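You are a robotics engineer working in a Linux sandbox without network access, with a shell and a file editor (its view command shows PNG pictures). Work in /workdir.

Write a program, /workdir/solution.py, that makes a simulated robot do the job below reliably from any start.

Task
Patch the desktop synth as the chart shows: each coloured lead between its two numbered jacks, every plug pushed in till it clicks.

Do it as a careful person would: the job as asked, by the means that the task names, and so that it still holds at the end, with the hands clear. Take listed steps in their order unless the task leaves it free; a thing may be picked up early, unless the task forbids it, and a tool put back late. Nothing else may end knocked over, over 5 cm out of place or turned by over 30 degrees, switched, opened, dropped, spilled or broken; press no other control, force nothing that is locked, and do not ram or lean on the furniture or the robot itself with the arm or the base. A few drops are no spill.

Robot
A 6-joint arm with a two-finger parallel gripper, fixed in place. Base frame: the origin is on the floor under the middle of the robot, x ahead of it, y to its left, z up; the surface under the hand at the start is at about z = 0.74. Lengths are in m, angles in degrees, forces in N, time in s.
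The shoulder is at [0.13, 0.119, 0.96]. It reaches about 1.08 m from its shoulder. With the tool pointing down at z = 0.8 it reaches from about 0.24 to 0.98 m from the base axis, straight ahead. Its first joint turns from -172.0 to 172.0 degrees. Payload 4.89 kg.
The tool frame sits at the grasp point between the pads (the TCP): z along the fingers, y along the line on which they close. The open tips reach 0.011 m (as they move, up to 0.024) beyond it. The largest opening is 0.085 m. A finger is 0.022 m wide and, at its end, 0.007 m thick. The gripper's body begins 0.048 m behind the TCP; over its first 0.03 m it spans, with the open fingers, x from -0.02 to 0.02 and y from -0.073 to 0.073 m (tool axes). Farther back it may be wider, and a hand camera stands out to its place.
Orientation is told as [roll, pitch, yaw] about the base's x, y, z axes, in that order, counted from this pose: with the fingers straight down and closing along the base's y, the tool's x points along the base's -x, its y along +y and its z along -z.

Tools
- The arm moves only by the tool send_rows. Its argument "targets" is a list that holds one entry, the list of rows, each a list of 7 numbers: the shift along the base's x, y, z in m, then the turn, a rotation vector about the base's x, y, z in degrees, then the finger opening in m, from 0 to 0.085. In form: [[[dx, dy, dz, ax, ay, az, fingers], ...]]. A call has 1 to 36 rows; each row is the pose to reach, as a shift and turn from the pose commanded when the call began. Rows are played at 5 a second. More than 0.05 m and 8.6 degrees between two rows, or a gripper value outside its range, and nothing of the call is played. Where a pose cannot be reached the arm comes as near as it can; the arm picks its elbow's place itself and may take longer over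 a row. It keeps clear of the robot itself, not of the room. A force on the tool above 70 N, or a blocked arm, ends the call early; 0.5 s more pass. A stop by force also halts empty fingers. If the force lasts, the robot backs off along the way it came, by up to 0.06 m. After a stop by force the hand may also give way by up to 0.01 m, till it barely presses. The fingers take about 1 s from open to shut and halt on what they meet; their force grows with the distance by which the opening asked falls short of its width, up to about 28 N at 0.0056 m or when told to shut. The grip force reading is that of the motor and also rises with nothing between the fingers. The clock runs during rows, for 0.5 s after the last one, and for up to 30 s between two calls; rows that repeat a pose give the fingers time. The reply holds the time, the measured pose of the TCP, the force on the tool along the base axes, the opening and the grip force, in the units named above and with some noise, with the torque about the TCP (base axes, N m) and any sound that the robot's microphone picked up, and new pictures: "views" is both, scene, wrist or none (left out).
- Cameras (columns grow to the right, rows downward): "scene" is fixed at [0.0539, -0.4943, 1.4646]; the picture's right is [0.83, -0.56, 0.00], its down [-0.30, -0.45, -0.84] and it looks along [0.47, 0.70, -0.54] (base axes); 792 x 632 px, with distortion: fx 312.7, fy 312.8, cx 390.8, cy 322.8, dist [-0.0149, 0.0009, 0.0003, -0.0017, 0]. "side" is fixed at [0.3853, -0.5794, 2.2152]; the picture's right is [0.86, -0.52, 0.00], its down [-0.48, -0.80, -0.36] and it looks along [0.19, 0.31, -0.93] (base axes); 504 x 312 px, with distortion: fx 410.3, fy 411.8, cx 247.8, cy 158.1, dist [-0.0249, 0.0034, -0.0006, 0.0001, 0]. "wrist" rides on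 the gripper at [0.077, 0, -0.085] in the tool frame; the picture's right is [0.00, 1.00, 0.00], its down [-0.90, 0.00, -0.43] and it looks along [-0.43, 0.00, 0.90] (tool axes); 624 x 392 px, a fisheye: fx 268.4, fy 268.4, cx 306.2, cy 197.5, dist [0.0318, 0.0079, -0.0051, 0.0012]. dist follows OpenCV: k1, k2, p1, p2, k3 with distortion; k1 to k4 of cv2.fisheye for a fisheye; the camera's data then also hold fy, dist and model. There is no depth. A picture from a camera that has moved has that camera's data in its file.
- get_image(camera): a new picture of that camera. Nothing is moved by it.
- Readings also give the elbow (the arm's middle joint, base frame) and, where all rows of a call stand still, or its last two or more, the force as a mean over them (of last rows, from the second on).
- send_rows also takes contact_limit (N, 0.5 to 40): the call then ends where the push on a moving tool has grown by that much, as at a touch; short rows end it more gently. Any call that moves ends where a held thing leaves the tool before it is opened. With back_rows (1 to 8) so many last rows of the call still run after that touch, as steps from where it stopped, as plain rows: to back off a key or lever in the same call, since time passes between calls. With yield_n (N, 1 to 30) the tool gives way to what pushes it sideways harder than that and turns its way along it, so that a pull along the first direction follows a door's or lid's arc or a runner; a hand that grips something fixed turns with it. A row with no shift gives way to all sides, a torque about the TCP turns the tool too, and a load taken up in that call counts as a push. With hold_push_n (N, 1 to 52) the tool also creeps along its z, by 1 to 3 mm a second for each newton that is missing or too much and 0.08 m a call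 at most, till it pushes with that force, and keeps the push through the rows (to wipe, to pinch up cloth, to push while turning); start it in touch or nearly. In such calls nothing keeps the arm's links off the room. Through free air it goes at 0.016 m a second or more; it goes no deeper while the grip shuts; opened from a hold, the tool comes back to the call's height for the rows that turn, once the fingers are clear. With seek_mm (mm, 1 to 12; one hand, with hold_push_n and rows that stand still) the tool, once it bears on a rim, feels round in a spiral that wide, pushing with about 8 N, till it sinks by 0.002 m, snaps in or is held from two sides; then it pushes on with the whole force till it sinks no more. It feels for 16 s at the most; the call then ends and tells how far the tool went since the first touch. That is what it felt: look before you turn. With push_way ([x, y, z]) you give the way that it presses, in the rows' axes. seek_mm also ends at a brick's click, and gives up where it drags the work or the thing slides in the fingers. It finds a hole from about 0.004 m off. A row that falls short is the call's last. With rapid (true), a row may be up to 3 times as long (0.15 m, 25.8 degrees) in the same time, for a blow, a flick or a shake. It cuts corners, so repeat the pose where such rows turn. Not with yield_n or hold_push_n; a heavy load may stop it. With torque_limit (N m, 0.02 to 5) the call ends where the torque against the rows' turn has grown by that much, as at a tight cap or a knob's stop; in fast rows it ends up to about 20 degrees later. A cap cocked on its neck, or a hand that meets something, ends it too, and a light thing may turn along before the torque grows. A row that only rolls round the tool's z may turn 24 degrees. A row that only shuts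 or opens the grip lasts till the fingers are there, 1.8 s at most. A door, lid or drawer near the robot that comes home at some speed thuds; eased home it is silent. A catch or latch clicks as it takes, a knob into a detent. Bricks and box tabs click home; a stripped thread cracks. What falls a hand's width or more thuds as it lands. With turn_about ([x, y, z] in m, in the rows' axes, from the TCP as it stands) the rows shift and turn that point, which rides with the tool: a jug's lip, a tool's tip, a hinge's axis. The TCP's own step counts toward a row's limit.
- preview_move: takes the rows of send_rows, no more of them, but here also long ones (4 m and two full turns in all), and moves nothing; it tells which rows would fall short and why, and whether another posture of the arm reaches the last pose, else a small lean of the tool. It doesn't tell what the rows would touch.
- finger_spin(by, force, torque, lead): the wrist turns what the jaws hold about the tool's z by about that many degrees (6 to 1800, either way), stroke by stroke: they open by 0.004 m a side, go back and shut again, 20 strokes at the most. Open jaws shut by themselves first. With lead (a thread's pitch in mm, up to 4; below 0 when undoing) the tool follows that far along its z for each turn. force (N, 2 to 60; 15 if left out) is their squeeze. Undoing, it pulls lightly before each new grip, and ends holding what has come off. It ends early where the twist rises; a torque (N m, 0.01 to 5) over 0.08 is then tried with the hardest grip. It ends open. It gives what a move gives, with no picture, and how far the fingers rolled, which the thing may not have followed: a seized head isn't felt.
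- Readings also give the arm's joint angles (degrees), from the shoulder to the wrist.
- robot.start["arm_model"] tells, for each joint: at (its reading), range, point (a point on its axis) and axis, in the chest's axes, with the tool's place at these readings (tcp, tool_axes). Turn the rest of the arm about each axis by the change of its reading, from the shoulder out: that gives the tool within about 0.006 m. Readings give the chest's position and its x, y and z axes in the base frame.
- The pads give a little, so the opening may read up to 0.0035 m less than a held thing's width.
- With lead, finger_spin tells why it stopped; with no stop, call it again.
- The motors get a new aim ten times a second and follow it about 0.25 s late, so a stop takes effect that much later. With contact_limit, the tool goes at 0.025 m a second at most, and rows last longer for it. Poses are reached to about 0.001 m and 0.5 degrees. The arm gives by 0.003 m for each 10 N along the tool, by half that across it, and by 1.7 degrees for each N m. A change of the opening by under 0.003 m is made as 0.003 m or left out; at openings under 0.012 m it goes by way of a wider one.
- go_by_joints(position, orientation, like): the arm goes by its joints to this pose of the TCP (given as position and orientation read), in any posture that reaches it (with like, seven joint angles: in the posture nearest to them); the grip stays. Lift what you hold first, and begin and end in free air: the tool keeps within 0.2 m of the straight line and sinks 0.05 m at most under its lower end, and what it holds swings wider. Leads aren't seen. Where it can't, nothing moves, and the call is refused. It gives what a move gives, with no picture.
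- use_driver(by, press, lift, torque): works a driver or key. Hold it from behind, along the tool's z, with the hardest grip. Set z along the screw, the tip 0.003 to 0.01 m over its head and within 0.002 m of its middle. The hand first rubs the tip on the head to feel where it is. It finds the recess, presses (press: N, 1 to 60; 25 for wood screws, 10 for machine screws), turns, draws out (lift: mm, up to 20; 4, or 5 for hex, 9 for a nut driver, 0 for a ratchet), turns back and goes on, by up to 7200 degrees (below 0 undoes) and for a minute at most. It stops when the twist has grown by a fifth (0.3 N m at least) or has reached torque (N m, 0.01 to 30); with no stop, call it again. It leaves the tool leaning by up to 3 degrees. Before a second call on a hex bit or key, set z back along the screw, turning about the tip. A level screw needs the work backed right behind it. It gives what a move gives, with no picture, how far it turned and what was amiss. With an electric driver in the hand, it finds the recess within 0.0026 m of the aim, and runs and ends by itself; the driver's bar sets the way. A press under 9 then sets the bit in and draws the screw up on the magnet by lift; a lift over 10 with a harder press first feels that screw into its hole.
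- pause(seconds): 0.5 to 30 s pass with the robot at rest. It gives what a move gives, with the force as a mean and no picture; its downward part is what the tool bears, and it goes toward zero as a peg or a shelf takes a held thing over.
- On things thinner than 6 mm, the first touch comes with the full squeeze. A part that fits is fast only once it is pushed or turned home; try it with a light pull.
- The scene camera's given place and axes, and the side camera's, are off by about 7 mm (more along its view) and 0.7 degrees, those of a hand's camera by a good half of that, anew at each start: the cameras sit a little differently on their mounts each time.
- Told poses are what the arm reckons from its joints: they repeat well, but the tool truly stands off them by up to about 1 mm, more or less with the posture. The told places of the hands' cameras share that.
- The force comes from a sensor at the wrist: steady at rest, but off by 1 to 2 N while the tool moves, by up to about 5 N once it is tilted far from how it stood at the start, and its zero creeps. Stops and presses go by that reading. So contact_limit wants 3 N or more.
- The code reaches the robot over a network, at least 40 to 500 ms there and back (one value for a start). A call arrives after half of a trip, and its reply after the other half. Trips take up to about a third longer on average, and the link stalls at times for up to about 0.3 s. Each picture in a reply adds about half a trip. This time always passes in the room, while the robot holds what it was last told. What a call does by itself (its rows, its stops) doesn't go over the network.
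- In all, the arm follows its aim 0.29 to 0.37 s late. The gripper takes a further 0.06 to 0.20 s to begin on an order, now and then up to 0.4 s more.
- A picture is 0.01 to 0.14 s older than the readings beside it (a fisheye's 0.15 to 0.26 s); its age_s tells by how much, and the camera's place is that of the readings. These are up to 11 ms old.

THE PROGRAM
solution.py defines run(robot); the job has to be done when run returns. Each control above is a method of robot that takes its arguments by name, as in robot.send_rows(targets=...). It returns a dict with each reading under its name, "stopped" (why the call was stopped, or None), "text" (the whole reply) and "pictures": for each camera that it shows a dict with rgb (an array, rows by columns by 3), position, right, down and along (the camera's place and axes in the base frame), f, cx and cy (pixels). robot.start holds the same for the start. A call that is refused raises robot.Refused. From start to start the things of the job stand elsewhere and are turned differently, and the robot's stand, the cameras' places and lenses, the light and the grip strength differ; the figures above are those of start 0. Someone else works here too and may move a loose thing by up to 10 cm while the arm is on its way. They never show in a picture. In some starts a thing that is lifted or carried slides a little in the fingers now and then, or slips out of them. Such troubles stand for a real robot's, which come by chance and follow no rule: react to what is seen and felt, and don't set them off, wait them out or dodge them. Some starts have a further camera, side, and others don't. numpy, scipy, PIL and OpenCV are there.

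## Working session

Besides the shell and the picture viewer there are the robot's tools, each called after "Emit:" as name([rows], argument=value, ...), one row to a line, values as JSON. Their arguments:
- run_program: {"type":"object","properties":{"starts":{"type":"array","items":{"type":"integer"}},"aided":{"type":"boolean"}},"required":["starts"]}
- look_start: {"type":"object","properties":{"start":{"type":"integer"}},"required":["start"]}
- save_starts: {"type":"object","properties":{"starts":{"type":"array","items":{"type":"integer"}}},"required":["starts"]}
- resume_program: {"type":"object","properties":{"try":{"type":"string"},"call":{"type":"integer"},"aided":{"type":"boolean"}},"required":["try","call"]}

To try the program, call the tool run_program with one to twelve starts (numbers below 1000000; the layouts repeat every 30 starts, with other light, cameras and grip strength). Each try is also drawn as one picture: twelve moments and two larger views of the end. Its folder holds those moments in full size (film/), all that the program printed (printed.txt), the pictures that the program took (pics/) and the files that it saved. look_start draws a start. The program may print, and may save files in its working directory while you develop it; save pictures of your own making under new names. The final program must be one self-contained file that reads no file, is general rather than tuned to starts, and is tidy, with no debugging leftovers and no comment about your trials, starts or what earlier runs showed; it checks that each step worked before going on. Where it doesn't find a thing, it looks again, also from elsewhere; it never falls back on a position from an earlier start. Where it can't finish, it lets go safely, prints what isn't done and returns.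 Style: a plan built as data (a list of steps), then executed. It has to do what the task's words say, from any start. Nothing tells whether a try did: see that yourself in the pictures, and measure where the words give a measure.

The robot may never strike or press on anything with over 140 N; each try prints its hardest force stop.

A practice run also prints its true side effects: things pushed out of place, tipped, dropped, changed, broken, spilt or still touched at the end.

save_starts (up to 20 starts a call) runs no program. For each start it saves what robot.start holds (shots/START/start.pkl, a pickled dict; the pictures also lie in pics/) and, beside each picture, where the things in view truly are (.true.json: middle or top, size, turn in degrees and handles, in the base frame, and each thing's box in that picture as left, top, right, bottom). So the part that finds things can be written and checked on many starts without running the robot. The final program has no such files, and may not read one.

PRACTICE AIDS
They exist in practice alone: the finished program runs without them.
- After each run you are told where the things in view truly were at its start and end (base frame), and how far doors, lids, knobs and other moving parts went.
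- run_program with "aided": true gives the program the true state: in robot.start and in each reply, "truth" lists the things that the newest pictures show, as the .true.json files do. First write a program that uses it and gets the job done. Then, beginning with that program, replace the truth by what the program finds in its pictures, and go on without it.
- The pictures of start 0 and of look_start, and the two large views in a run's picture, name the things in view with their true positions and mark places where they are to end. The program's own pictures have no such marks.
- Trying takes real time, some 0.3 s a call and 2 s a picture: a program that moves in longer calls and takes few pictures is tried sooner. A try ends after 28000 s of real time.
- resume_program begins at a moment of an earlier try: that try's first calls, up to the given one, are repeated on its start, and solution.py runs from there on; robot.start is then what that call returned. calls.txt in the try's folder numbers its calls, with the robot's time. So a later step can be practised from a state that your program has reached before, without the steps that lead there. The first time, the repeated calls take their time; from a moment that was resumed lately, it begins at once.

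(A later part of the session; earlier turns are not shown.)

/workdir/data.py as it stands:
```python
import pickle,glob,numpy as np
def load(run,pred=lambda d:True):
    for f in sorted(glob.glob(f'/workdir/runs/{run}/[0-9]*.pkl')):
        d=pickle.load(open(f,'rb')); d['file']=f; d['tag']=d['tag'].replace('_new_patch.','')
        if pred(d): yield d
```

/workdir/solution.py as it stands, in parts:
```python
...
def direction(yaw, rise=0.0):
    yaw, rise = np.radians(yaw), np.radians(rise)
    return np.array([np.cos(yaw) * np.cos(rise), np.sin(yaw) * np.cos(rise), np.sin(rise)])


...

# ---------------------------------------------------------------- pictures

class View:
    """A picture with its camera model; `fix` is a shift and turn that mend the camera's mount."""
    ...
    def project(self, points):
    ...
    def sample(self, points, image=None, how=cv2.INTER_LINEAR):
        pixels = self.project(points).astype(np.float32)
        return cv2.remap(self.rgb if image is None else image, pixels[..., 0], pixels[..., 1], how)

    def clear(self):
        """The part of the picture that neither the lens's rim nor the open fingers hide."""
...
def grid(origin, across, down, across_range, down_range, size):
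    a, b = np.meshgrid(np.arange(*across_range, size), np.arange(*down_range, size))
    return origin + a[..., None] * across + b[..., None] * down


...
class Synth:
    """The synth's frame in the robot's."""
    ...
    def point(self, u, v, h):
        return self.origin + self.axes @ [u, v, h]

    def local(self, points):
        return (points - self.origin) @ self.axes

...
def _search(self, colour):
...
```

View /workdir/v/a.png

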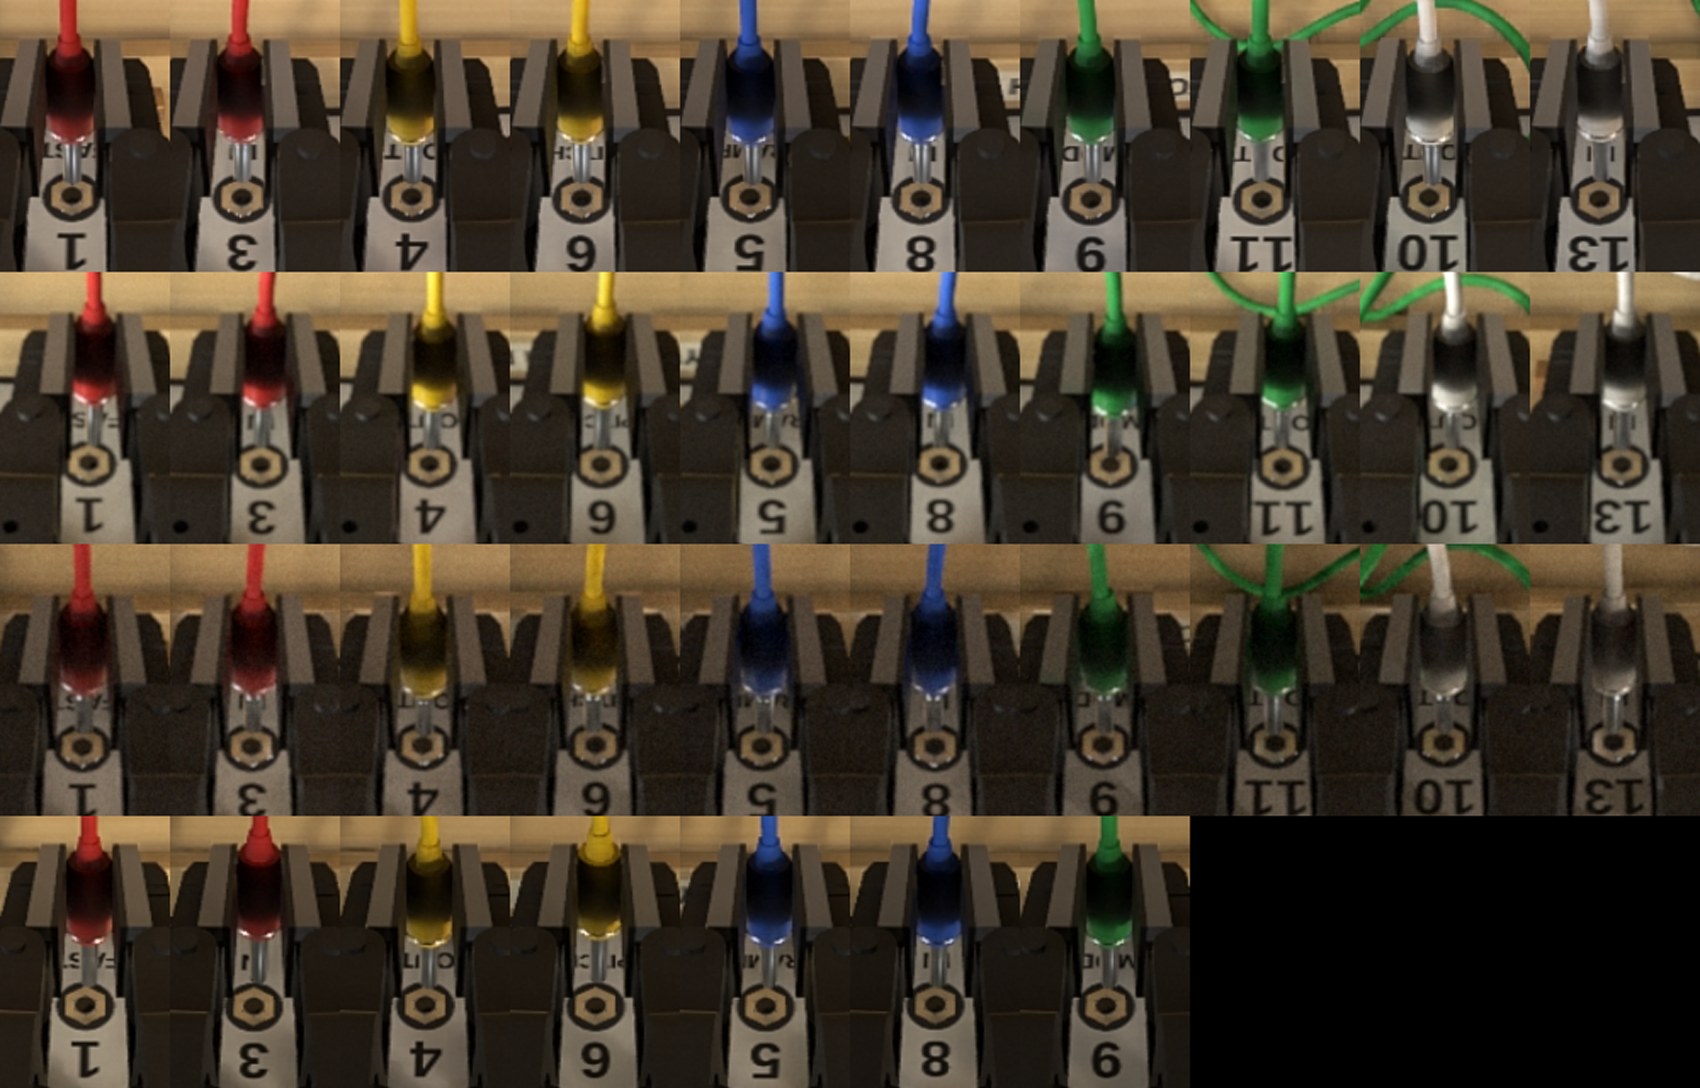

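```bash
cd /workdir && python3 - <<'E'
import re,numpy as np
for s in (0,1,2,3,5,11,16):
    L=open(f'runs/011_start{s}/log.txt').read().split('=====')[1:]
    print('##',s)
    for blk in L:
        ls=blk.split('\n'); g=[l for l in ls if 'pick.grip' in l and ' off ' in l]; p=[l for l in ls if ' insert ' in l and 'PIC' in l and ' off ' in l]
        if not g or not p: continue
        f=lambda l:l[l.index(' off ')+5:].replace(' PIC','')
        print(ls[0],'|',f(g[-1]),'->',f(p[0]),'| seek' if 'seek' in blk else '|',blk.count('insert.grip'),'snap' if 'snap' in blk else 'NOSNAP')
E
sed -n 9,16p runs/011_start1/log.txt | cut -c1-220;  grep -A30 "===== green 9" runs/011_start11/log.txt | cut -c1-200 | tail -8
```

```text
## 0
 red 1 | [-0.1  0.  -0.7] yaw 0 rise 0 -> [-1.   0.4  0.2] yaw 1 rise -2 | seek 1 snap
 red 3 | [-0.1 -0.4 -1.1] yaw 1 rise 0 -> [ 0.3  0.1 -0.7] yaw -1 rise -2 | seek 1 snap
 yellow 4 | [ 0.1 -0.2 -0.6] yaw -0 rise 0 -> [-0.1  0.4  0.4] yaw 0 rise -2 | seek 1 snap
 yellow 6 | [ 0.  -0.1 -0.1] yaw 0 rise 0 -> [ 0.1  0.2 -1.1] yaw -1 rise -2 | seek 1 snap
 blue 5 | [-0.3  0.2 -0.2] yaw 0 rise 0 -> [-0.8 -0.1  0.8] yaw 0 rise -2 | seek 1 snap
 blue 8 | [ 0.2  0.1 -0.4] yaw 0 rise 0 -> [ 0.1  0.7 -0.5] yaw -1 rise -2 | seek 1 snap
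 green 9 | [-0.4  0.3 -0.9] yaw -0 rise 0 -> [ 0.1  0.4 -0.1] yaw 0 rise -2 | seek 1 snap
 green 11 | [-0.2 -0.8 -0.4] yaw -0 rise 0 -> [-0.1  0.6 -0.6] yaw 1 rise -2 | seek 3 snap
 white 10 | [-0.   0.6 -0.6] yaw -0 rise 0 -> [-0.1  0.2  0. ] yaw 0 rise -1 | seek 1 snap
 white 13 | [-0.9 -1.  -0.4] yaw -0 rise 0 -> [-0.5 -1.6 -0.7] yaw 4 rise -2 | seek 3 snap
## 1
 red 1 | [-0.3 -0.   0.5] yaw -0 rise 0 -> [-0.7 -0.3 -1.5] yaw 1 rise -1 | seek 1 snap
 red 3 | [-0.3 -0.1 -0.6] yaw 0 rise 0 -> [-0.8  0.4 -0.2] yaw -1 rise -2 | seek 1 snap
 yellow 4 | [-0.2 -0.   0.3] yaw 0 rise 0 -> [-0.   0.1  0.2] yaw -0 rise -1 | seek 1 snap
 yellow 6 | [-1.3 -0.3  0.1] yaw 0 rise 0 -> [-1.   0.2 -1.2] yaw 0 rise 1 | 5 snap
 blue 5 | [ 0.  -0.1  0.3] yaw 0 rise 0 -> [ 0.  -0.3  0.4] yaw 0 rise -2 | seek 1 snap
 blue 8 | [-0.1 -0.1  0.5] yaw 0 rise 0 -> [0.2 0.5 0.2] yaw -1 rise -2 | seek 5 snap
 green 9 | [ 0.2 -0.1  0.5] yaw 0 rise 0 -> [0.3 0.  2.8] yaw 0 rise -1 | 1 snap
 green 11 | [-0.   0.1 -0.9] yaw -0 rise 0 -> [-0.2 -0.4 -0.1] yaw 0 rise -2 | seek 7 snap
 white 10 | [ 0.  -0.3  0.2] yaw 0 rise 0 -> [-0.1  0.7  0.4] yaw -0 rise -2 | seek 1 snap
 white 13 | [ 0.2 -0.6 -0.2] yaw 1 rise -1 -> [-0.3 -0.4 -0.6] yaw 0 rise 0 | seek 1 snap
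## 2
 red 1 | [0.  0.  0.4] yaw 0 rise 0 -> [ 0.4 -0.4  1.4] yaw 0 rise -2 | 1 snap
 red 3 | [-0.6  0.1 -0.6] yaw -0 rise 0 -> [-0.7  0.4 -0.3] yaw -1 rise -2 | seek 1 snap
 yellow 4 | [-0.1  0.   0.5] yaw 0 rise 0 -> [-0.1 -0.4 -0. ] yaw 0 rise -2 | seek 1 snap
 yellow 6 | [ 0.3 -0.2  0.6] yaw -0 rise 0 -> [0.4 0.1 0.3] yaw -1 rise -2 | seek 1 snap
 blue 5 | [-0.5  0.1  0.4] yaw -0 rise 0 -> [0.2 0.3 0.5] yaw -0 rise -2 | seek 1 snap
 blue 8 | [-0.1  0.4  0.2] yaw 1 rise 0 -> [-0.7  0.5 -0.3] yaw -1 rise -2 | seek 5 snap
 green 9 | [0.  0.1 0.7] yaw 0 rise 0 -> [0.8 0.3 0.7] yaw 0 rise -2 | 1 snap
## 3
 red 1 | [-0.1  0.2  0.2] yaw -0 rise 0 -> [-0.2 -0.3  0.4] yaw -0 rise -2 | 1 snap
 red 3 | [-0.1 -0.1  0.3] yaw -1 rise 0 -> [-0.4 -0.2  0.3] yaw -1 rise -2 | seek 1 snap
 yellow 4 | [0.1 0.1 0.4] yaw 0 rise 0 -> [ 0.3 -0.2  1. ] yaw -0 rise -2 | seek 1 snap
 yellow 6 | [ 0.4  0.3 -0.8] yaw -0 rise 0 -> [-0.2  0.1 -0.6] yaw -2 rise -2 | seek 1 snap
 blue 5 | [ 0.2 -0.5  0.3] yaw -0 rise 0 -> [-0.3  0.6  0.6] yaw -0 rise -2 | 1 snap
 blue 8 | [ 0.1 -0.4  0.4] yaw 0 rise 0 -> [ 0.5 -0.1 -0.1] yaw -1 rise -2 | seek 1 snap
 green 9 | [-0.2 -0.4  0.4] yaw 0 rise 0 -> [-0.5  0.7  0.5] yaw -0 rise -2 | seek 1 snap
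 green 11 | [0.3 0.3 0.3] yaw 0 rise 0 -> [ 0.  -0.5  0. ] yaw 0 rise -1 | seek 1 snap
 white 10 | [-0.1  0.1  0.1] yaw 0 rise 0 -> [ 0.1  0.3 -0.4] yaw -0 rise -2 | seek 1 snap
 white 13 | [-0.5 -0.4 -0.6] yaw 0 rise 0 -> [ 0.1  0.  -0.2] yaw 0 rise -2 | seek 1 snap
## 5
 red 1 | [-0.1 -0.1  0.3] yaw 0 rise 0 -> [-0.9 -0.3  0.4] yaw 0 rise -1 | 1 snap
 red 3 | [-0.4 -0.  -0.4] yaw -0 rise 0 -> [0.1 0.1 0.4] yaw -1 rise -2 | 1 snap
 yellow 4 | [0.2 0.3 0.4] yaw -0 rise 0 -> [-0.  -0.1  0.2] yaw 0 rise -1 | 1 snap
 yellow 6 | [ 0.  -0.2 -0.7] yaw -0 rise 0 -> [-0.5  0.1 -0.6] yaw -1 rise -2 | 1 snap
 blue 5 | [0.3 0.2 0.5] yaw -0 rise 0 -> [ 0.2  0.4 -0.3] yaw -0 rise -1 | 1 snap
 blue 8 | [ 0.2 -0.6  0.3] yaw -0 rise 0 -> [ 0.1  0.4 -0.5] yaw -1 rise -2 | 1 snap
 green 9 | [-0.   0.6  0.2] yaw 0 rise 0 -> [0.4 0.5 0.5] yaw 0 rise -2 | 1 snap
 green 11 | [-0.6 -0.4 -0.5] yaw 0 rise 0 -> [-0.1 -0.1 -0.1] yaw 0 rise -2 | 1 snap
## 11
 red 1 | [-0.4  0.4  0.2] yaw 0 rise 0 -> [ 0.1 -0.1  0.1] yaw 0 rise -2 | seek 1 snap
 red 3 | [-2.9  0.5  0.4] yaw -1 rise 0 -> [-2.7 -0.   0.2] yaw -1 rise -2 | seek 5 snap
 yellow 4 | [ 0.  -0.3  0.8] yaw 0 rise 0 -> [0.  0.1 0.7] yaw -0 rise -2 | seek 1 snap
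 yellow 6 | [-3.4 -0.  -0.7] yaw 0 rise 0 -> [-2.6  0.1  0.1] yaw -1 rise -2 | seek 3 snap
 blue 5 | [-0.2 -0.3  0.5] yaw 0 rise 0 -> [-0.7 -0.5  0.3] yaw 0 rise -2 | seek 1 snap
 blue 8 | [-0.   0.1  0.7] yaw 0 rise 0 -> [-0.4 -0.3  0.4] yaw -1 rise -2 | seek 1 snap
 green 9 | [0.2 0.2 0.5] yaw 0 rise 0 -> [0.1 0.4 0.8] yaw 0 rise -2 | seek 3 snap
## 16
 red 1 | [-0.4 -0.8  1.7] yaw -0 rise 0 -> [-0.4 -0.5  1.2] yaw -0 rise -2 | 5 snap
7 t=18.7 pick.look  [282.6 467.9  22.7] -0.1 -0.1 -0.1 F [ 0.4  0.1 -0.4] w 0.0853     PIC
   true red [(array([238., 468., -36.]), 0, 0), (array([238., 428., -36.]), 0, 0)]
9 t=20.6 pick.look  [237.7 467.4  -5.5] -0.1 10.0 0.2 F [-0.1  0.2  0.2] w 0.0279     PIC
   true red [(array([238., 468., -36.]), 0, 0), (array([238., 428., -36.]), 0, 0)]
10 t=22.5 pick cont [237.4 467.3 -31.1] -0.1 9.9 0.1 F [-0.4 -0.1  0.2] w 0.0279     red off [ 0.2  0.4 -5.3] yaw 0 rise 0 
11 t=24.9 pick cont [238.1 467.6 -37.8] -0.1 9.9 0.1 F [0.  0.4 0.7] w 0.0279 STOP stopped in row 8: the force on the tool changed by as much as was aske    red off [-0.5  0.1  1.4] yaw 0 rise 0 
12 t=25.9 pick  [237.8 467.7 -37. ] -0.1 9.9 0.2 F [0.  0.4 0.6] w 0.0279     red off [-0.2 -0.   0.6] yaw 0 rise 0 
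13 t=27.9 pick.grip  [237.9 467.7 -36.9] 0.5 10.2 -0.3 F [0.2 0.4 0.5] w 0.0139     red off [-0.3 -0.   0.5] yaw -0 rise 0 PIC
170 t=366.5 insert  [-28.  -68.4   0.1] -0.0 10.2 0.0 F [ 0.4 -0.7 -0.9] w 0.0224     green off [ 6.9 -0.3  2. ] yaw -1 rise 0 
171 t=368.2 insert.grip  [-28.1 -68.7   0.2] -0.1 10.2 -0.1 F [-0.4 -0.9 -0.5] w 0.0139     green off [ 7.  -0.   1.9] yaw -1 rise 0 
172 t=370.1 insert cont [-26.3 -68.9   0.1] -0.1 9.2 -0.2 F [-0.8  1.1  0.1] w 0.0139 STOP stopped in row 6: the force on the tool changed by as much as was aske  HEARD snap  green off [6.7 0.2 1.9] y
173 t=370.9 insert  [-26.3 -68.8   0.1] -0.1 9.3 -0.2 F [-0.5  0.  -0.3] w 0.0139     green off [6.7 0.1 1.9] yaw -1 rise 0 
174 t=372.6 insert.grip  [-26.3 -68.9   0.1] -0.1 9.3 -0.2 F [ 0.   0.  -0.3] w 0.0224     green off [6.6 0.2 1.9] yaw -1 rise 0 PIC
175 t=374.7 insert  [-49.5 -67.3  59.7] -0.2 10.1 0.2 F [ 0.4 -0.3 -1. ] w 0.0224     PIC
===== green 11
176 t=376.8 pick._search.look  [ -45.  -288.    80.2] -0.0 0.1 -0.2 F [-0.5 -0.6 -0.7] w 0.0851     PIC
```

```bash
cd /workdir && f(){ awk -v h="===== $2" '$0==h{p=1;next} /=====/{p=0} p' runs/011_start$1/log.txt | grep -v "true\|look" | sed 's/stopped in row/row/; s/: the force on the tool changed by as much as was aske[d]*//; s/: it sank and bears again, or is held from two sides;//; s/  */ /g' | cut -c1-170 | tail -n +$3; echo; }; f 1 "red 1" 4 | head -7; f 1 "green 9" 4 | head -6;  f 1 "yellow 6" 4; f 1 "green 11" 8; f 0 "white 13" 4; f 16 "red 1" 1
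```

```text
13 t=27.9 pick.grip [237.9 467.7 -36.9] 0.5 10.2 -0.3 F [0.2 0.4 0.5] w 0.0139 red off [-0.3 -0. 0.5] yaw -0 rise 0 PIC
14 t=31.9 bring_lead [237.8 468.1 399.8] 0.4 10.0 0.1 F [-0.2 0. -0.4] w 0.0139 red off [-0.3 -0.4 -0.2] yaw -0 rise 0 
15 t=39.1 bring_lead [-70.3 -26.2 399.9] 60.0 10.0 0.1 F [-0.4 -0.2 -0.2] w 0.0136 red off [-0.6 -0. -1.6] yaw 0 rise 1 
16 t=44.5 bring_lead [-70.1 212.5 48.6] 60.0 10.0 -0.0 F [-0.2 -0.3 0.1] w 0.0133 red off [-0.6 0.5 -2.3] yaw 0 rise 1 
18 t=47.4 insert [-76.3 204.8 39.7] 0.2 10.1 -0.1 F [-0.1 0.5 0.3] w 0.0133 red off [-0.4 -0.2 -1.4] yaw -0 rise 1 
19 t=49.4 insert [-60. 204.3 0.4] 0.2 8.1 -0.1 F [ 0. 0.3 -0.1] w 0.0133 red off [-0.7 -0.3 -1.5] yaw 1 rise -1 PIC
20 t=50.7 insert [-54.9 204. -0.7] 0.2 8.1 -0.1 F [-0.4 0.2 -0.4] w 0.0133 red off [-0.8 -0.1 -2.4] yaw 1 rise -1 
157 t=335.9 pick.grip [ 238.1 -304.3 -36.9] -0.0 10.1 0.4 F [ 0.1 -0.1 0.1] w 0.0139 green off [ 0.2 -0.1 0.5] yaw 0 rise 0 PIC
158 t=339.4 bring_lead [ 237.4 -303.7 353.4] -0.0 10.5 -0.2 F [-0.2 0.5 0.2] w 0.0136 SHORT green off [-0. 0.3 2.8] yaw 0 rise 1 
159 t=343.8 bring_lead [ -69.8 -297.4 400.2] 59.8 9.8 -0.1 F [ 0.3 -0.5 -0.5] w 0.0136 green off [0.5 0.3 2.1] yaw 0 rise 1 
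160 t=349.2 bring_lead [-70.1 -60.3 48.2] 60.3 9.9 -0.1 F [ 0. -0.8 0. ] w 0.0136 green off [0.4 0.2 2.1] yaw -0 rise 1 
162 t=352.0 insert [-76.1 -68. 40.6] 0.2 10.0 0.0 F [ 0.4 -0.2 -0.1] w 0.0136 green off [0.1 0.3 2.7] yaw 1 rise 1 
163 t=354.1 insert [-60.2 -67.7 0.1] -0.1 8.2 -0.3 F [ 0.1 -0.2 -0.3] w 0.0133 green off [0.3 0. 2.8] yaw 0 rise -1 PIC
77 t=177.2 pick.grip [-79.8 -64.1 -51.5] -51.9 9.9 -1.3 F [0.1 0.8 0.2] w 0.0129 yellow off [-1.3 -0.3 0.1] yaw 0 rise 0 PIC
78 t=178.9 bring_end [-80. -63.7 40.2] -51.9 9.9 -1.3 F [-0.1 0.7 -0.2] w 0.0129 yellow off [-1.7 0.2 -0.6] yaw 0 rise 0 
80 t=181.3 insert [-76.2 34.5 39.6] -0.3 10.2 0.1 F [0.1 0.3 0. ] w 0.0129 yellow off [-1.1 -0.2 -1. ] yaw 1 rise 3 
81 t=183.3 insert [-60.3 34.1 -0.5] -0.3 8.4 -0.2 F [ 0.1 0.3 -0. ] w 0.0129 yellow off [-1. 0.2 -1.2] yaw 0 rise 1 PIC
82 t=184.7 insert [-54.8 33.9 -0.2] 0.1 8.1 0.3 F [-0.5 0.2 -0.3] w 0.0129 yellow off [-1.5 0.3 -1.5] yaw 0 rise 1 
83 t=187.3 insert cont [-44.5 33.6 1. ] -0.0 8.2 0.3 F [0.4 0. 0.5] w 0.0129 STOP row 8 yellow off [-1.8 0.2 -1.1] yaw 1 rise 2 
84 t=189.7 insert cont [-33.3 33.7 0.7] -0.2 7.0 0.4 F [-0.4 0.5 3.2] w 0.0129 STOP row 9 yellow off [-2. -0.1 -0.8] yaw 1 rise 2 
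85 t=190.7 insert [-33.4 33.7 0.6] -0.2 7.3 0.3 F [-1.8 -0.4 3.1] w 0.0129 yellow off [-1.9 -0.1 -0.7] yaw 1 rise 2 
86 t=192.8 insert.grip [-33.4 33.7 0.8] -0.2 7.1 0.3 F [-0.3 0.1 0.2] w 0.0218 yellow off [-2. 0.3 -0.6] yaw 0 rise 1 PIC
87 t=194.1 insert [-26.9 34.5 -0.8] 0.2 11.1 -0.2 F [-0.2 0.1 0. ] w 0.0218 yellow off [-8.5 -0.6 1.1] yaw -0 rise 1 
88 t=196.2 insert.grip [-27.1 33.7 -0.6] 0.1 11.2 -0.3 F [ 0.7 -1.8 0.1] w 0.0133 yellow off [-8.3 0.2 1.9] yaw 0 rise 1 
89 t=198.0 insert cont [-21.9 33.8 -0.5] -0.0 10.6 -0.3 F [-9.8 -4.1 0.9] w 0.0133 yellow off [-8.5 0. 2.1] yaw 0 rise 0 
90 t=199.0 insert [-21.8 33.7 -0.6] 0.2 11.0 -0.2 F [ 0.3 -1.2 -0.1] w 0.0129 yellow off [-7.5 0.2 1.9] yaw -0 rise 1 
91 t=200.6 insert.grip [-22.5 34.5 -0.4] 0.1 11.0 -0.2 F [ 0.2 -0.4 0. ] w 0.0218 yellow off [-6.8 -0.6 1.7] yaw 0 rise 1 PIC
92 t=201.9 insert [-27.8 34.3 0.4] 0.1 10.1 0.0 F [0.3 0.5 0. ] w 0.0218 yellow off [-1.5 -0.5 0.9] yaw 0 rise 1 
93 t=203.9 insert.grip [-27.9 34. 0.5] -0.0 10.1 0.0 F [ 0. -1. 0.2] w 0.0133 yellow off [-1.5 0.2 1.1] yaw -1 rise 0 
94 t=205.8 insert cont [-20.4 34. 0.5] -0.0 9.9 0.0 F [-9.2 -1.7 3.9] w 0.0129 HEARD snap yellow off [-1.9 -0.3 1.1] yaw 0 rise 0 
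95 t=206.8 insert [-20.4 33.9 0.3] 0.1 10.1 0.0 F [-1.3 -1. 3.1] w 0.0129 yellow off [-2. -0.2 1. ] yaw 0 rise 1 
96 t=208.6 insert.grip [-20.4 34.1 0. ] 0.1 10.2 -0.0 F [-0.3 -0.1 0.8] w 0.0218 yellow off [-1.9 -0.4 1.3] yaw 0 rise 1 PIC
97 t=210.9 insert [-49.7 34.6 59.4] -0.0 9.7 0.0 F [-0.2 0.2 -0.2] w 0.0218 PIC

182 t=393.0 insert [ -55. -135.8 -0.3] -0.2 7.9 0.2 F [ 0.1 0.2 -0.3] w 0.0129 green off [-0. 0.1 -0.4] yaw 0 rise -2 
183 t=395.2 insert cont [ -50.8 -135.7 -0.1] -0.2 7.4 0.4 F [-0.3 0.2 0.1] w 0.0129 STOP row 8 green off [-0.2 -0.4 -0.3] yaw 1 rise -3 
184 t=396.2 insert [ -52.1 -135.5 -0.3] -0.2 8.1 0.2 F [ 0.2 -0.2 0. ] w 0.0129 green off [ 0.1 -0.3 -0.4] yaw 0 rise -2 
185 t=402.3 insert hold,seek,push [ -39. -135.9 3.6] -0.4 7.6 0.1 F [-5.3 -0.2 0.9] w 0.0129 STOP row 6 green off [-0. -0.1 -0.3] yaw 0 rise -2 
186 t=404.4 insert cont [ -34.2 -136. 2.3] -0.6 7.1 -0.0 F [ 3.2 -0.3 -2.1] w 0.0129 STOP row 7 green off [-0.9 -0.1 -0.4] yaw 1 rise -1 
187 t=405.4 insert [ -34.3 -136. 2.3] -0.5 7.1 0.0 F [ 3.3 -0.5 -2.6] w 0.0129 green off [-0.8 -0.1 -0.4] yaw 1 rise -1 
188 t=407.4 insert.grip [ -34.2 -136. 2.2] -0.5 7.2 -0.0 F [0.2 0.2 0. ] w 0.0218 green off [-0.8 -0.1 -0.3] yaw 1 rise -1 PIC
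189 t=408.7 insert [ -28.1 -136.3 1.1] -0.0 10.4 0.1 F [-0.3 0.3 0.2] w 0.0218 green off [-6.9 0.2 0.8] yaw 0 rise -1 
190 t=410.7 insert.grip [ -28.1 -136.3 1.2] -0.0 10.4 0.1 F [-0.1 0.2 0.2] w 0.0129 green off [-6.9 0.2 0.7] yaw 0 rise -1 
191 t=412.7 insert cont [ -25.1 -136.2 1.8] -0.2 9.7 0.2 F [-20.1 0.1 1.8] w 0.0129 green off [-6. 0. 1.1] yaw 0 rise -1 
192 t=413.8 insert [ -25. -136.2 1.3] -0.1 10.4 0.1 F [-0.3 -0.2 0.4] w 0.0129 green off [-6. 0.1 0.3] yaw 0 rise 0 
193 t=415.6 insert.grip [ -25. -136.2 1.3] -0.1 10.4 0.1 F [-0.1 0.1 0.3] w 0.0218 green off [-6. 0.1 0.3] yaw 0 rise 0 PIC
194 t=416.9 insert [ -28.9 -136.5 0.2] -0.1 10.4 0.1 F [-0.2 0.2 -0.3] w 0.0218 green off [-2.1 0.3 1.4] yaw 0 rise 0 
195 t=418.9 insert.grip [ -28.9 -136.3 0.3] -0.0 10.0 -0.2 F [-0.6 -0.1 -0.1] w 0.0129 green off [-2.2 0.1 1.3] yaw 0 rise 0 
196 t=420.8 insert cont [ -25. -136.1 0.3] -0.2 9.6 -0.2 F [ 8.8 -0.5 -0.1] w 0.0129 STOP row 6 green off [-3. -0.2 1.7] yaw 0 rise -1 
197 t=421.8 insert [ -25.1 -136.1 0.3] -0.2 9.6 -0.2 F [ 9. -0.9 -0.1] w 0.0129 green off [-2.9 -0.2 1.7] yaw 0 rise -1 
198 t=423.8 insert.grip [ -25. -136.1 0.2] -0.2 9.6 -0.2 F [-0.2 0.1 -0.1] w 0.0218 green off [-3. -0.2 1.8] yaw 0 rise -1 PIC
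199 t=425.1 insert [ -30.8 -136.3 0.5] 0.2 9.5 0.1 F [ 0.3 -0.4 -0.2] w 0.0218 green off [2.7 0.1 1.5] yaw -0 rise -1 
200 t=427.1 insert.grip [ -30.8 -136.3 0.5] 0.2 9.5 0.1 F [ 0. -0.3 0. ] w 0.0129 green off [2.7 0.1 1.5] yaw -0 rise -1 
201 t=429.4 insert cont [ -23.8 -136.1 0.4] 0.1 8.9 0.2 F [-17. 0.1 1. ] w 0.0129 HEARD snap green off [ 2.7 -0.2 1.5] yaw 0 rise -1 
202 t=430.4 insert [ -23.7 -136.1 -0. ] 0.1 9.5 0.1 F [ 3.8 -1.8 0.1] w 0.0129 green off [ 2.7 -0.3 1.6] yaw 0 rise 0 
203 t=432.6 insert.grip [ -23.7 -136.2 -0. ] 0.1 9.5 0.1 F [-0.4 0.2 0.2] w 0.0218 green off [ 2.7 -0.2 1.6] yaw 0 rise 0 PIC
204 t=434.9 insert [ -50.9 -135.8 59.6] -0.0 10.1 0.2 F [-0.1 0.1 -0.3] w 0.0218 PIC

208 t=475.7 pick.grip [-135.2 -276.3 -52.1] -122.6 10.0 0.0 F [ 0.7 -0.2 -0. ] w 0.0128 white off [-0.9 -1. -0.4] yaw -0 rise 0 PIC
209 t=477.6 bring_end [-135. -275.5 40.4] -122.6 9.9 -0.1 F [ 0.8 -0.6 -0.7] w 0.0128 white off [-0.7 0. -0.9] yaw -0 rise 0 
211 t=482.1 insert [ -75.5 -204. 39.8] -0.3 9.9 -0.1 F [-0.9 1. -1.1] w 0.0132 white off [-0.7 0.7 -1.3] yaw -0 rise 0 
212 t=484.3 insert [ -59.7 -203.3 -0.1] -0.0 8.2 -0.1 F [-0.4 0.5 -0.9] w 0.0132 white off [-0.5 -1.6 -0.7] yaw 4 rise -2 PIC
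213 t=485.7 insert [ -54.9 -204.2 -0. ] -0.0 8.2 -0.1 F [-0.5 0.9 -1.2] w 0.0132 white off [-0.3 -1.6 -0.8] yaw 4 rise -2 
214 t=488.1 insert cont [ -49.6 -203.9 -0. ] -0.1 7.8 -0.1 F [-0.8 1.2 -1. ] w 0.0128 STOP row 8 white off [-0.5 -1.2 -0.8] yaw 5 rise -2 
215 t=489.2 insert [ -51.1 -204.7 -0. ] -0.1 7.8 -0.1 F [-0.6 0.9 -0.7] w 0.0128 white off [-1. -1.4 -0.8] yaw 5 rise -2 
216 t=494.9 insert hold,seek,push [ -35.5 -204.3 2.4] -0.3 7.9 0.3 F [-5.4 0.6 0.6] w 0.0128 STOP row 6 white off [-0.7 -1.1 -0.6] yaw 4 rise -1 
217 t=497.3 insert cont [ -21.8 -204.5 1.8] -0.2 7.2 0.4 F [-9.3 1. -1.8] w 0.0128 white off [-1.4 -0.2 -1. ] yaw 2 rise -1 
218 t=498.5 insert [ -21.8 -204.5 1.6] -0.2 7.6 0.3 F [-0.7 0.7 -3.8] w 0.0128 white off [-1.4 0.1 -1.1] yaw 0 rise 0 
219 t=500.7 insert.grip [ -21.9 -204.5 2.6] -0.2 7.6 0.3 F [-0.8 0.7 -1.7] w 0.022 white off [-1.3 -0.2 -2.1] yaw 2 rise 0 PIC
220 t=502.2 insert [ -28.4 -203.9 0.8] -0.2 9.8 -0.0 F [-0.8 1. -0.7] w 0.022 white off [ 5.2 -0.8 -0.3] yaw 2 rise 0 
221 t=504.1 insert.grip [ -28.5 -204.2 0.7] -0.2 9.8 -0.0 F [-0.9 -0.4 -0.7] w 0.0128 white off [ 5.3 -0.1 -0.2] yaw 0 rise 0 
222 t=506.2 insert cont [ -25.3 -204.2 -0.1] -0.3 8.7 0.1 F [-23. 0. 1.3] w 0.0128 HEARD snap white off [5.1 0.3 0.6] yaw -0 rise 0 
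223 t=507.2 insert [ -25.4 -204.2 -0.3] -0.2 9.6 0.1 F [-1.1 -0.3 -0.9] w 0.0128 white off [5.2 0.6 0.5] yaw -2 rise 1 
224 t=509.2 insert.grip [ -25.4 -204.4 -0.3] -0.2 10.0 -0.2 F [-1. 0.8 -0.7] w 0.022 white off [5.1 0.7 0.5] yaw -2 rise 1 PIC
225 t=511.6 insert [ -49.7 -203.5 59.7] 0.2 10.1 0.1 F [-1. 1. -1.] w 0.022 PIC
229 t=520.9 stand_clear [-50.1 0.6 300.7] -0.1 10.1 -0.1 F [-0.5 1.1 -1.2] w 0.0852 
seated {1: 'red', 3: 'red', 4: 'yellow', 6: 'yellow', 5: 'blue', 8: 'blue', 9: 'green', 11: 'green', 10: 'white', 13: 'white'} cpu 4.075051362

10 t=23.6 pick cont [238.4 465.2 -34.7] 0.0 10.0 -0.1 F [-0.2 -0.2 1. ] w 0.0284 red off [-0.1 0.3 -6.1] yaw -0 rise 0 
11 t=26.3 pick cont [238.5 465.2 -43.3] 0.0 10.0 -0.1 F [-0.3 -0.5 1. ] w 0.0284 STOP row 9 red off [-0.2 0.3 2.5] yaw -0 rise 0 
12 t=27.3 pick [238.7 465.4 -42.2] 0.0 10.0 -0.1 F [ 0. -0.3 0.5] w 0.0284 red off [-0.4 0.1 1.4] yaw -0 rise 0 
13 t=29.4 pick.grip [238.7 465.3 -42.5] 0.0 10.0 -0.1 F [ 0.2 -0.4 0.1] w 0.014 red off [-0.4 -0.8 1.7] yaw -0 rise 0 PIC
14 t=33.4 bring_lead [238.5 465.5 399.7] 0.0 10.0 -0.1 F [ 0. -0.2 -0.2] w 0.014 red off [-0.2 -1. 1.5] yaw -0 rise 0 
15 t=40.7 bring_lead [-70.2 -25.3 400. ] 59.5 10.1 0.3 F [ 1. -0. 0.8] w 0.014 red off [-1.9 0.4 1.2] yaw -1 rise 0 
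16 t=46.2 bring_lead [-70.4 211.5 47.9] 60.1 9.9 0.1 F [1.2 0. 0.6] w 0.014 red off [-1.4 -0.4 1.3] yaw -0 rise 0 
18 t=48.8 insert [-76.1 204.3 39.6] 0.2 9.9 -0.0 F [0.7 0.1 0. ] w 0.014 red off [-0.6 -1.1 1.6] yaw 1 rise 0 
19 t=50.9 insert [-60.2 203.7 -0.3] 0.2 8.2 0.2 F [ 0.4 -0.4 0.6] w 0.014 red off [-0.4 -0.5 1.2] yaw -0 rise -2 PIC
20 t=52.3 insert [-54.7 203.8 -0.4] -0.2 7.8 -0.1 F [-0.2 0.1 -0.4] w 0.014 red off [-0.9 -0.7 1.3] yaw 0 rise -2 
21 t=54.8 insert cont [-44.4 204. -1.5] -0.2 7.4 -0.1 F [-1.3 0.3 -3.9] w 0.014 red off [-0.2 -1.1 2.1] yaw 0 rise -4 
22 t=57.4 insert cont [-31.6 204.2 -3.9] -0.3 6.6 -0.2 F [ 0.8 -0.1 0. ] w 0.0136 STOP row 10: the force on the tool changed by as much as was ask red off [-1. -0.6 1.5] 
23 t=58.5 insert [-32. 204.3 -3.8] -0.3 6.6 -0.2 F [ 3.2 -0.5 -3.1] w 0.0136 red off [-0.6 -0.6 1.4] yaw 0 rise -1 
24 t=60.6 insert.grip [-31.9 204.3 -3.8] -0.3 6.6 -0.2 F [-0.6 -0.2 0.1] w 0.022 red off [-0.7 -0.6 1.1] yaw 0 rise 0 PIC
25 t=62.0 insert [-29.6 203.9 1.2] 0.0 10.2 -0.1 F [ 0.2 -0.3 -0.8] w 0.022 red off [-3. -0.2 -3.9] yaw -0 rise 0 
26 t=63.8 insert.grip [-29.7 204.1 0.9] 0.1 10.1 0.0 F [ 0.1 0.5 -0.5] w 0.0132 red off [-3.9 -0.4 -3.7] yaw -0 rise 0 
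27 t=65.8 insert cont [-25.1 204.3 2.3] 0.0 9.1 -0.2 F [8.3 0.2 1.8] w 0.012 STOP row 6 red off [-4.6 -0.7 -5.4] yaw -0 rise 1 
28 t=66.8 insert [-25.1 204.4 2.3] 0.0 9.2 -0.2 F [ 6.6 -0.6 3.4] w 0.012 red off [-4.5 -0.7 -5.4] yaw -0 rise 1 
29 t=69.1 insert.grip [-25.1 204.4 2.3] 0.0 9.2 -0.2 F [-0.4 -0.2 -0.4] w 0.0224 red off [-4.5 -0.7 -5.4] yaw -0 rise 1 PIC
30 t=70.5 insert [-30.7 204.5 -2.1] -0.1 9.6 0.1 F [-0.4 0.3 -0.1] w 0.0224 red off [ 1.1 -0.8 -1. ] yaw 0 rise 1 
31 t=72.6 insert.grip [-30.8 204. -2.1] -0.3 9.6 0.1 F [-0.1 -1. -0.1] w 0.014 red off [ 1.2 -0.4 -0.7] yaw 0 rise 0 
32 t=74.8 insert cont [-22.3 204.2 -2.6] -0.2 8.9 0.0 F [-13.6 -2. 3. ] w 0.0132 HEARD snap red off [-0.3 -0.7 -0.5] yaw 0 rise 1 
33 t=76.0 insert [-22.4 204.2 -2.8] -0.3 9.6 0.1 F [ 4. -0.9 0.2] w 0.0132 red off [-0.2 -0.7 -0.3] yaw 0 rise 1 
34 t=78.3 insert.grip [-22.4 204.2 -2.7] -0.3 9.6 0.1 F [-0.1 -0.2 0.3] w 0.022 red off [-0.2 -0.7 -0.4] yaw 0 rise 1 PIC
35 t=80.7 insert [-51.4 203.9 59.8] 0.2 9.7 0.2 F [-0.2 0.2 -0.2] w 0.022 PIC
```

```bash
cd /workdir && cat > t_col.py <<'E'
from data import *
import solution as s, cv2
import matplotlib
E
python3 -c "import matplotlib" 2>&1 | tail -1; cat > t_col.py <<'E'
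from data import *
import solution as s, cv2
np.set_printoptions(precision=2,suppress=True,linewidth=200)
def feats(rgb):
    L=np.log(cv2.GaussianBlur(rgb.astype(np.float32),(0,0),0.6)+6)
    return np.dstack([L[...,0]-L[...,1],L[...,2]-L[...,1],L.mean(2)])
for st in (0,1,2,3,5,9,11,16):
    acc={}
    for d in load(f'011_start{st}',lambda d:d['tag'] in('pick._search.look','pick.look') and not d['stopped']):
        v=s.View(d['pictures']['wrist'],d['fix']); F=feats(v.rgb); sy=s.Synth(*d['synth'])
        P=s.grid(sy.point(0,0,-0.05),sy.inward,sy.left,(-0.17,0.3),(-0.4,0.48),0.01); q=sy.local(P)
        ok=(v.sample(P,v.clear(),cv2.INTER_NEAREST)>0)&~((abs(q[...,0]-0.04)<0.09)&(abs(q[...,1])<0.28))
        W=v.sample(P,F)[ok]; wood=np.median(W,0); acc.setdefault('wood',[]).append(wood[None]); acc.setdefault('woodpx',[]).append((W-wood)[np.linalg.norm((W-wood)[:,:2],axis=1)<0.25])
        for t in d['truth']:
            if 'plug' not in t['name'] or t['centre'][2]>0.77: continue
            ax=s.direction(t['yaw']+90); lat=s.direction(t['yaw']+180); c=np.array(t['centre'])
            B=s.grid(c,ax,lat,(-0.02,-0.004),(-0.004,0.0041),0.002); uv=v.project(B)
            if uv[...,1].max()>215 or uv[...,1].min()<5 or np.abs(uv[...,0]-306).max()>230: continue
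            acc.setdefault(t['name'].split()[0],[]).append(v.sample(B,F).reshape(-1,3)-wood)
            acc.setdefault('pin',[]).append(v.sample(s.grid(c,ax,lat,(0.014,0.028),(-0.001,0.0011),0.001),F).reshape(-1,3)-wood)
    print(st,' '.join(f"{k}{np.median(np.concatenate(a),0)}±{np.concatenate(a).std(0)}" for k,a in sorted(acc.items())).replace('  ',' ').replace('0.','.'))
E
python3 t_col.py
```

```text
ModuleNotFoundError: No module named 'matplotlib'
0 blue[-.56 .95 -.37]±[.07 .06 .15] green[-.99 -.35 -.62]±[.13 .08 .15] pin[-.1  .21 -.17]±[.03 .03 .69] red[ 1.  .18 -.52]±[.15 .08 .16] white[-.13 .27 .18]±[.02 .03 .11] wood[ .19 -.35 4.97]±[.02 .06 .1 ] woodpx[ .  -.  .01]±[.04 .08 .36] yellow[ .04 -1.23 -.2 ]±[.03 .32 .15]
1 blue[-.57 .95 -.4 ]±[.09 .06 .3 ] green[-.99 -.36 -.71]±[.14 .11 .43] pin[-.07 .15 -.39]±[.04 .07 .84] red[ 1.01 .15 -.39]±[.19 .07 .27] white[-.12 .23 .09]±[.02 .03 .34] wood[ .18 -.37 4.74]±[.02 .06 .16] woodpx[ .  -.  .02]±[.05 .08 .45] yellow[ .03 -1.17 -.18]±[.03 .39 .33]
2 blue[-.54 .94 -.36]±[.08 .06 .16] green[-.08 .07 .19]±[.34 .2 .41] pin[-.1  .17 -.17]±[.41 .29 .3 ] red[ 1.  .18 -.45]±[.17 .07 .18] white[-.12 .25 .08]±[.01 .01 .06] wood[ .18 -.3  4.72]±[.02 .05 .28] woodpx[ .  -.01 .03]±[.06 .1 .43] yellow[ .03 -1.19 -.2 ]±[.02 .31 .17]
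3 blue[-.59 1.  -.32]±[.06 .05 .12] green[-.95 -.35 -.6 ]±[.08 .04 .13] pin[-.09 .23 -.13]±[.03 .05 .69] red[ 1.02 .2 -.5 ]±[.1 .07 .16] white[-.14 .26 .26]±[.01 .02 .08] wood[ .22 -.41 4.77]±[.02 .05 .1 ] woodpx[ .  -.  .01]±[.04 .08 .33] yellow[ .02 -1.16 -.17]±[.02 .25 .14]
5 blue[-.52 .91 -.38]±[.08 .06 .17] green[-.95 -.34 -.59]±[.11 .09 .15] pin[-.08 .19 -.43]±[.02 .03 .21] red[ .97 .17 -.48]±[.17 .08 .16] white[-.12 .27 .13]±[.02 .03 .06] wood[ .17 -.39 5.07]±[.01 .03 .08] woodpx[ . -. .]±[.03 .06 .25] yellow[ .01 -1.09 -.18]±[.05 .36 .2 ]
9 blue[-.56 .94 -.26]±[.07 .06 .18] pin[-.1  .19 -.16]±[.02 .02 .06] red[ .89 .25 -.37]±[.2 .08 .25] wood[ .26 -.35 4.78]±[.01 .02 .06] woodpx[-.  -.  .01]±[.03 .06 .16] yellow[ .  -1.09 -.05]±[.05 .36 .22]
11 blue[-.61 .97 -.39]±[.07 .06 .16] green[-.01 -.05 .06]±[.42 .16 .41] pin[-.07 .16 -.24]±[.04 .09 .29] red[ 1.01 .18 -.64]±[.13 .05 .18] white[-.12 .26 .18]±[.01 .02 .07] wood[ .19 -.37 4.81]±[.01 .04 .15] woodpx[ .  -.01 .03]±[.05 .09 .42] yellow[ .03 -1.23 -.26]±[.01 .28 .16]
16 blue[-.56 .92 -.31]±[.08 .07 .16] pin[-.09 .18 -.06]±[.06 .09 .31] red[ 1.09 .1 -.46]±[.24 .08 .18] wood[ .15 -.25 4.89]±[.01 .05 .1 ] woodpx[ .  -.01 .04]±[.05 .11 .52] yellow[-.03 -.83 -.1 ]±[.05 .37 .19]
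```

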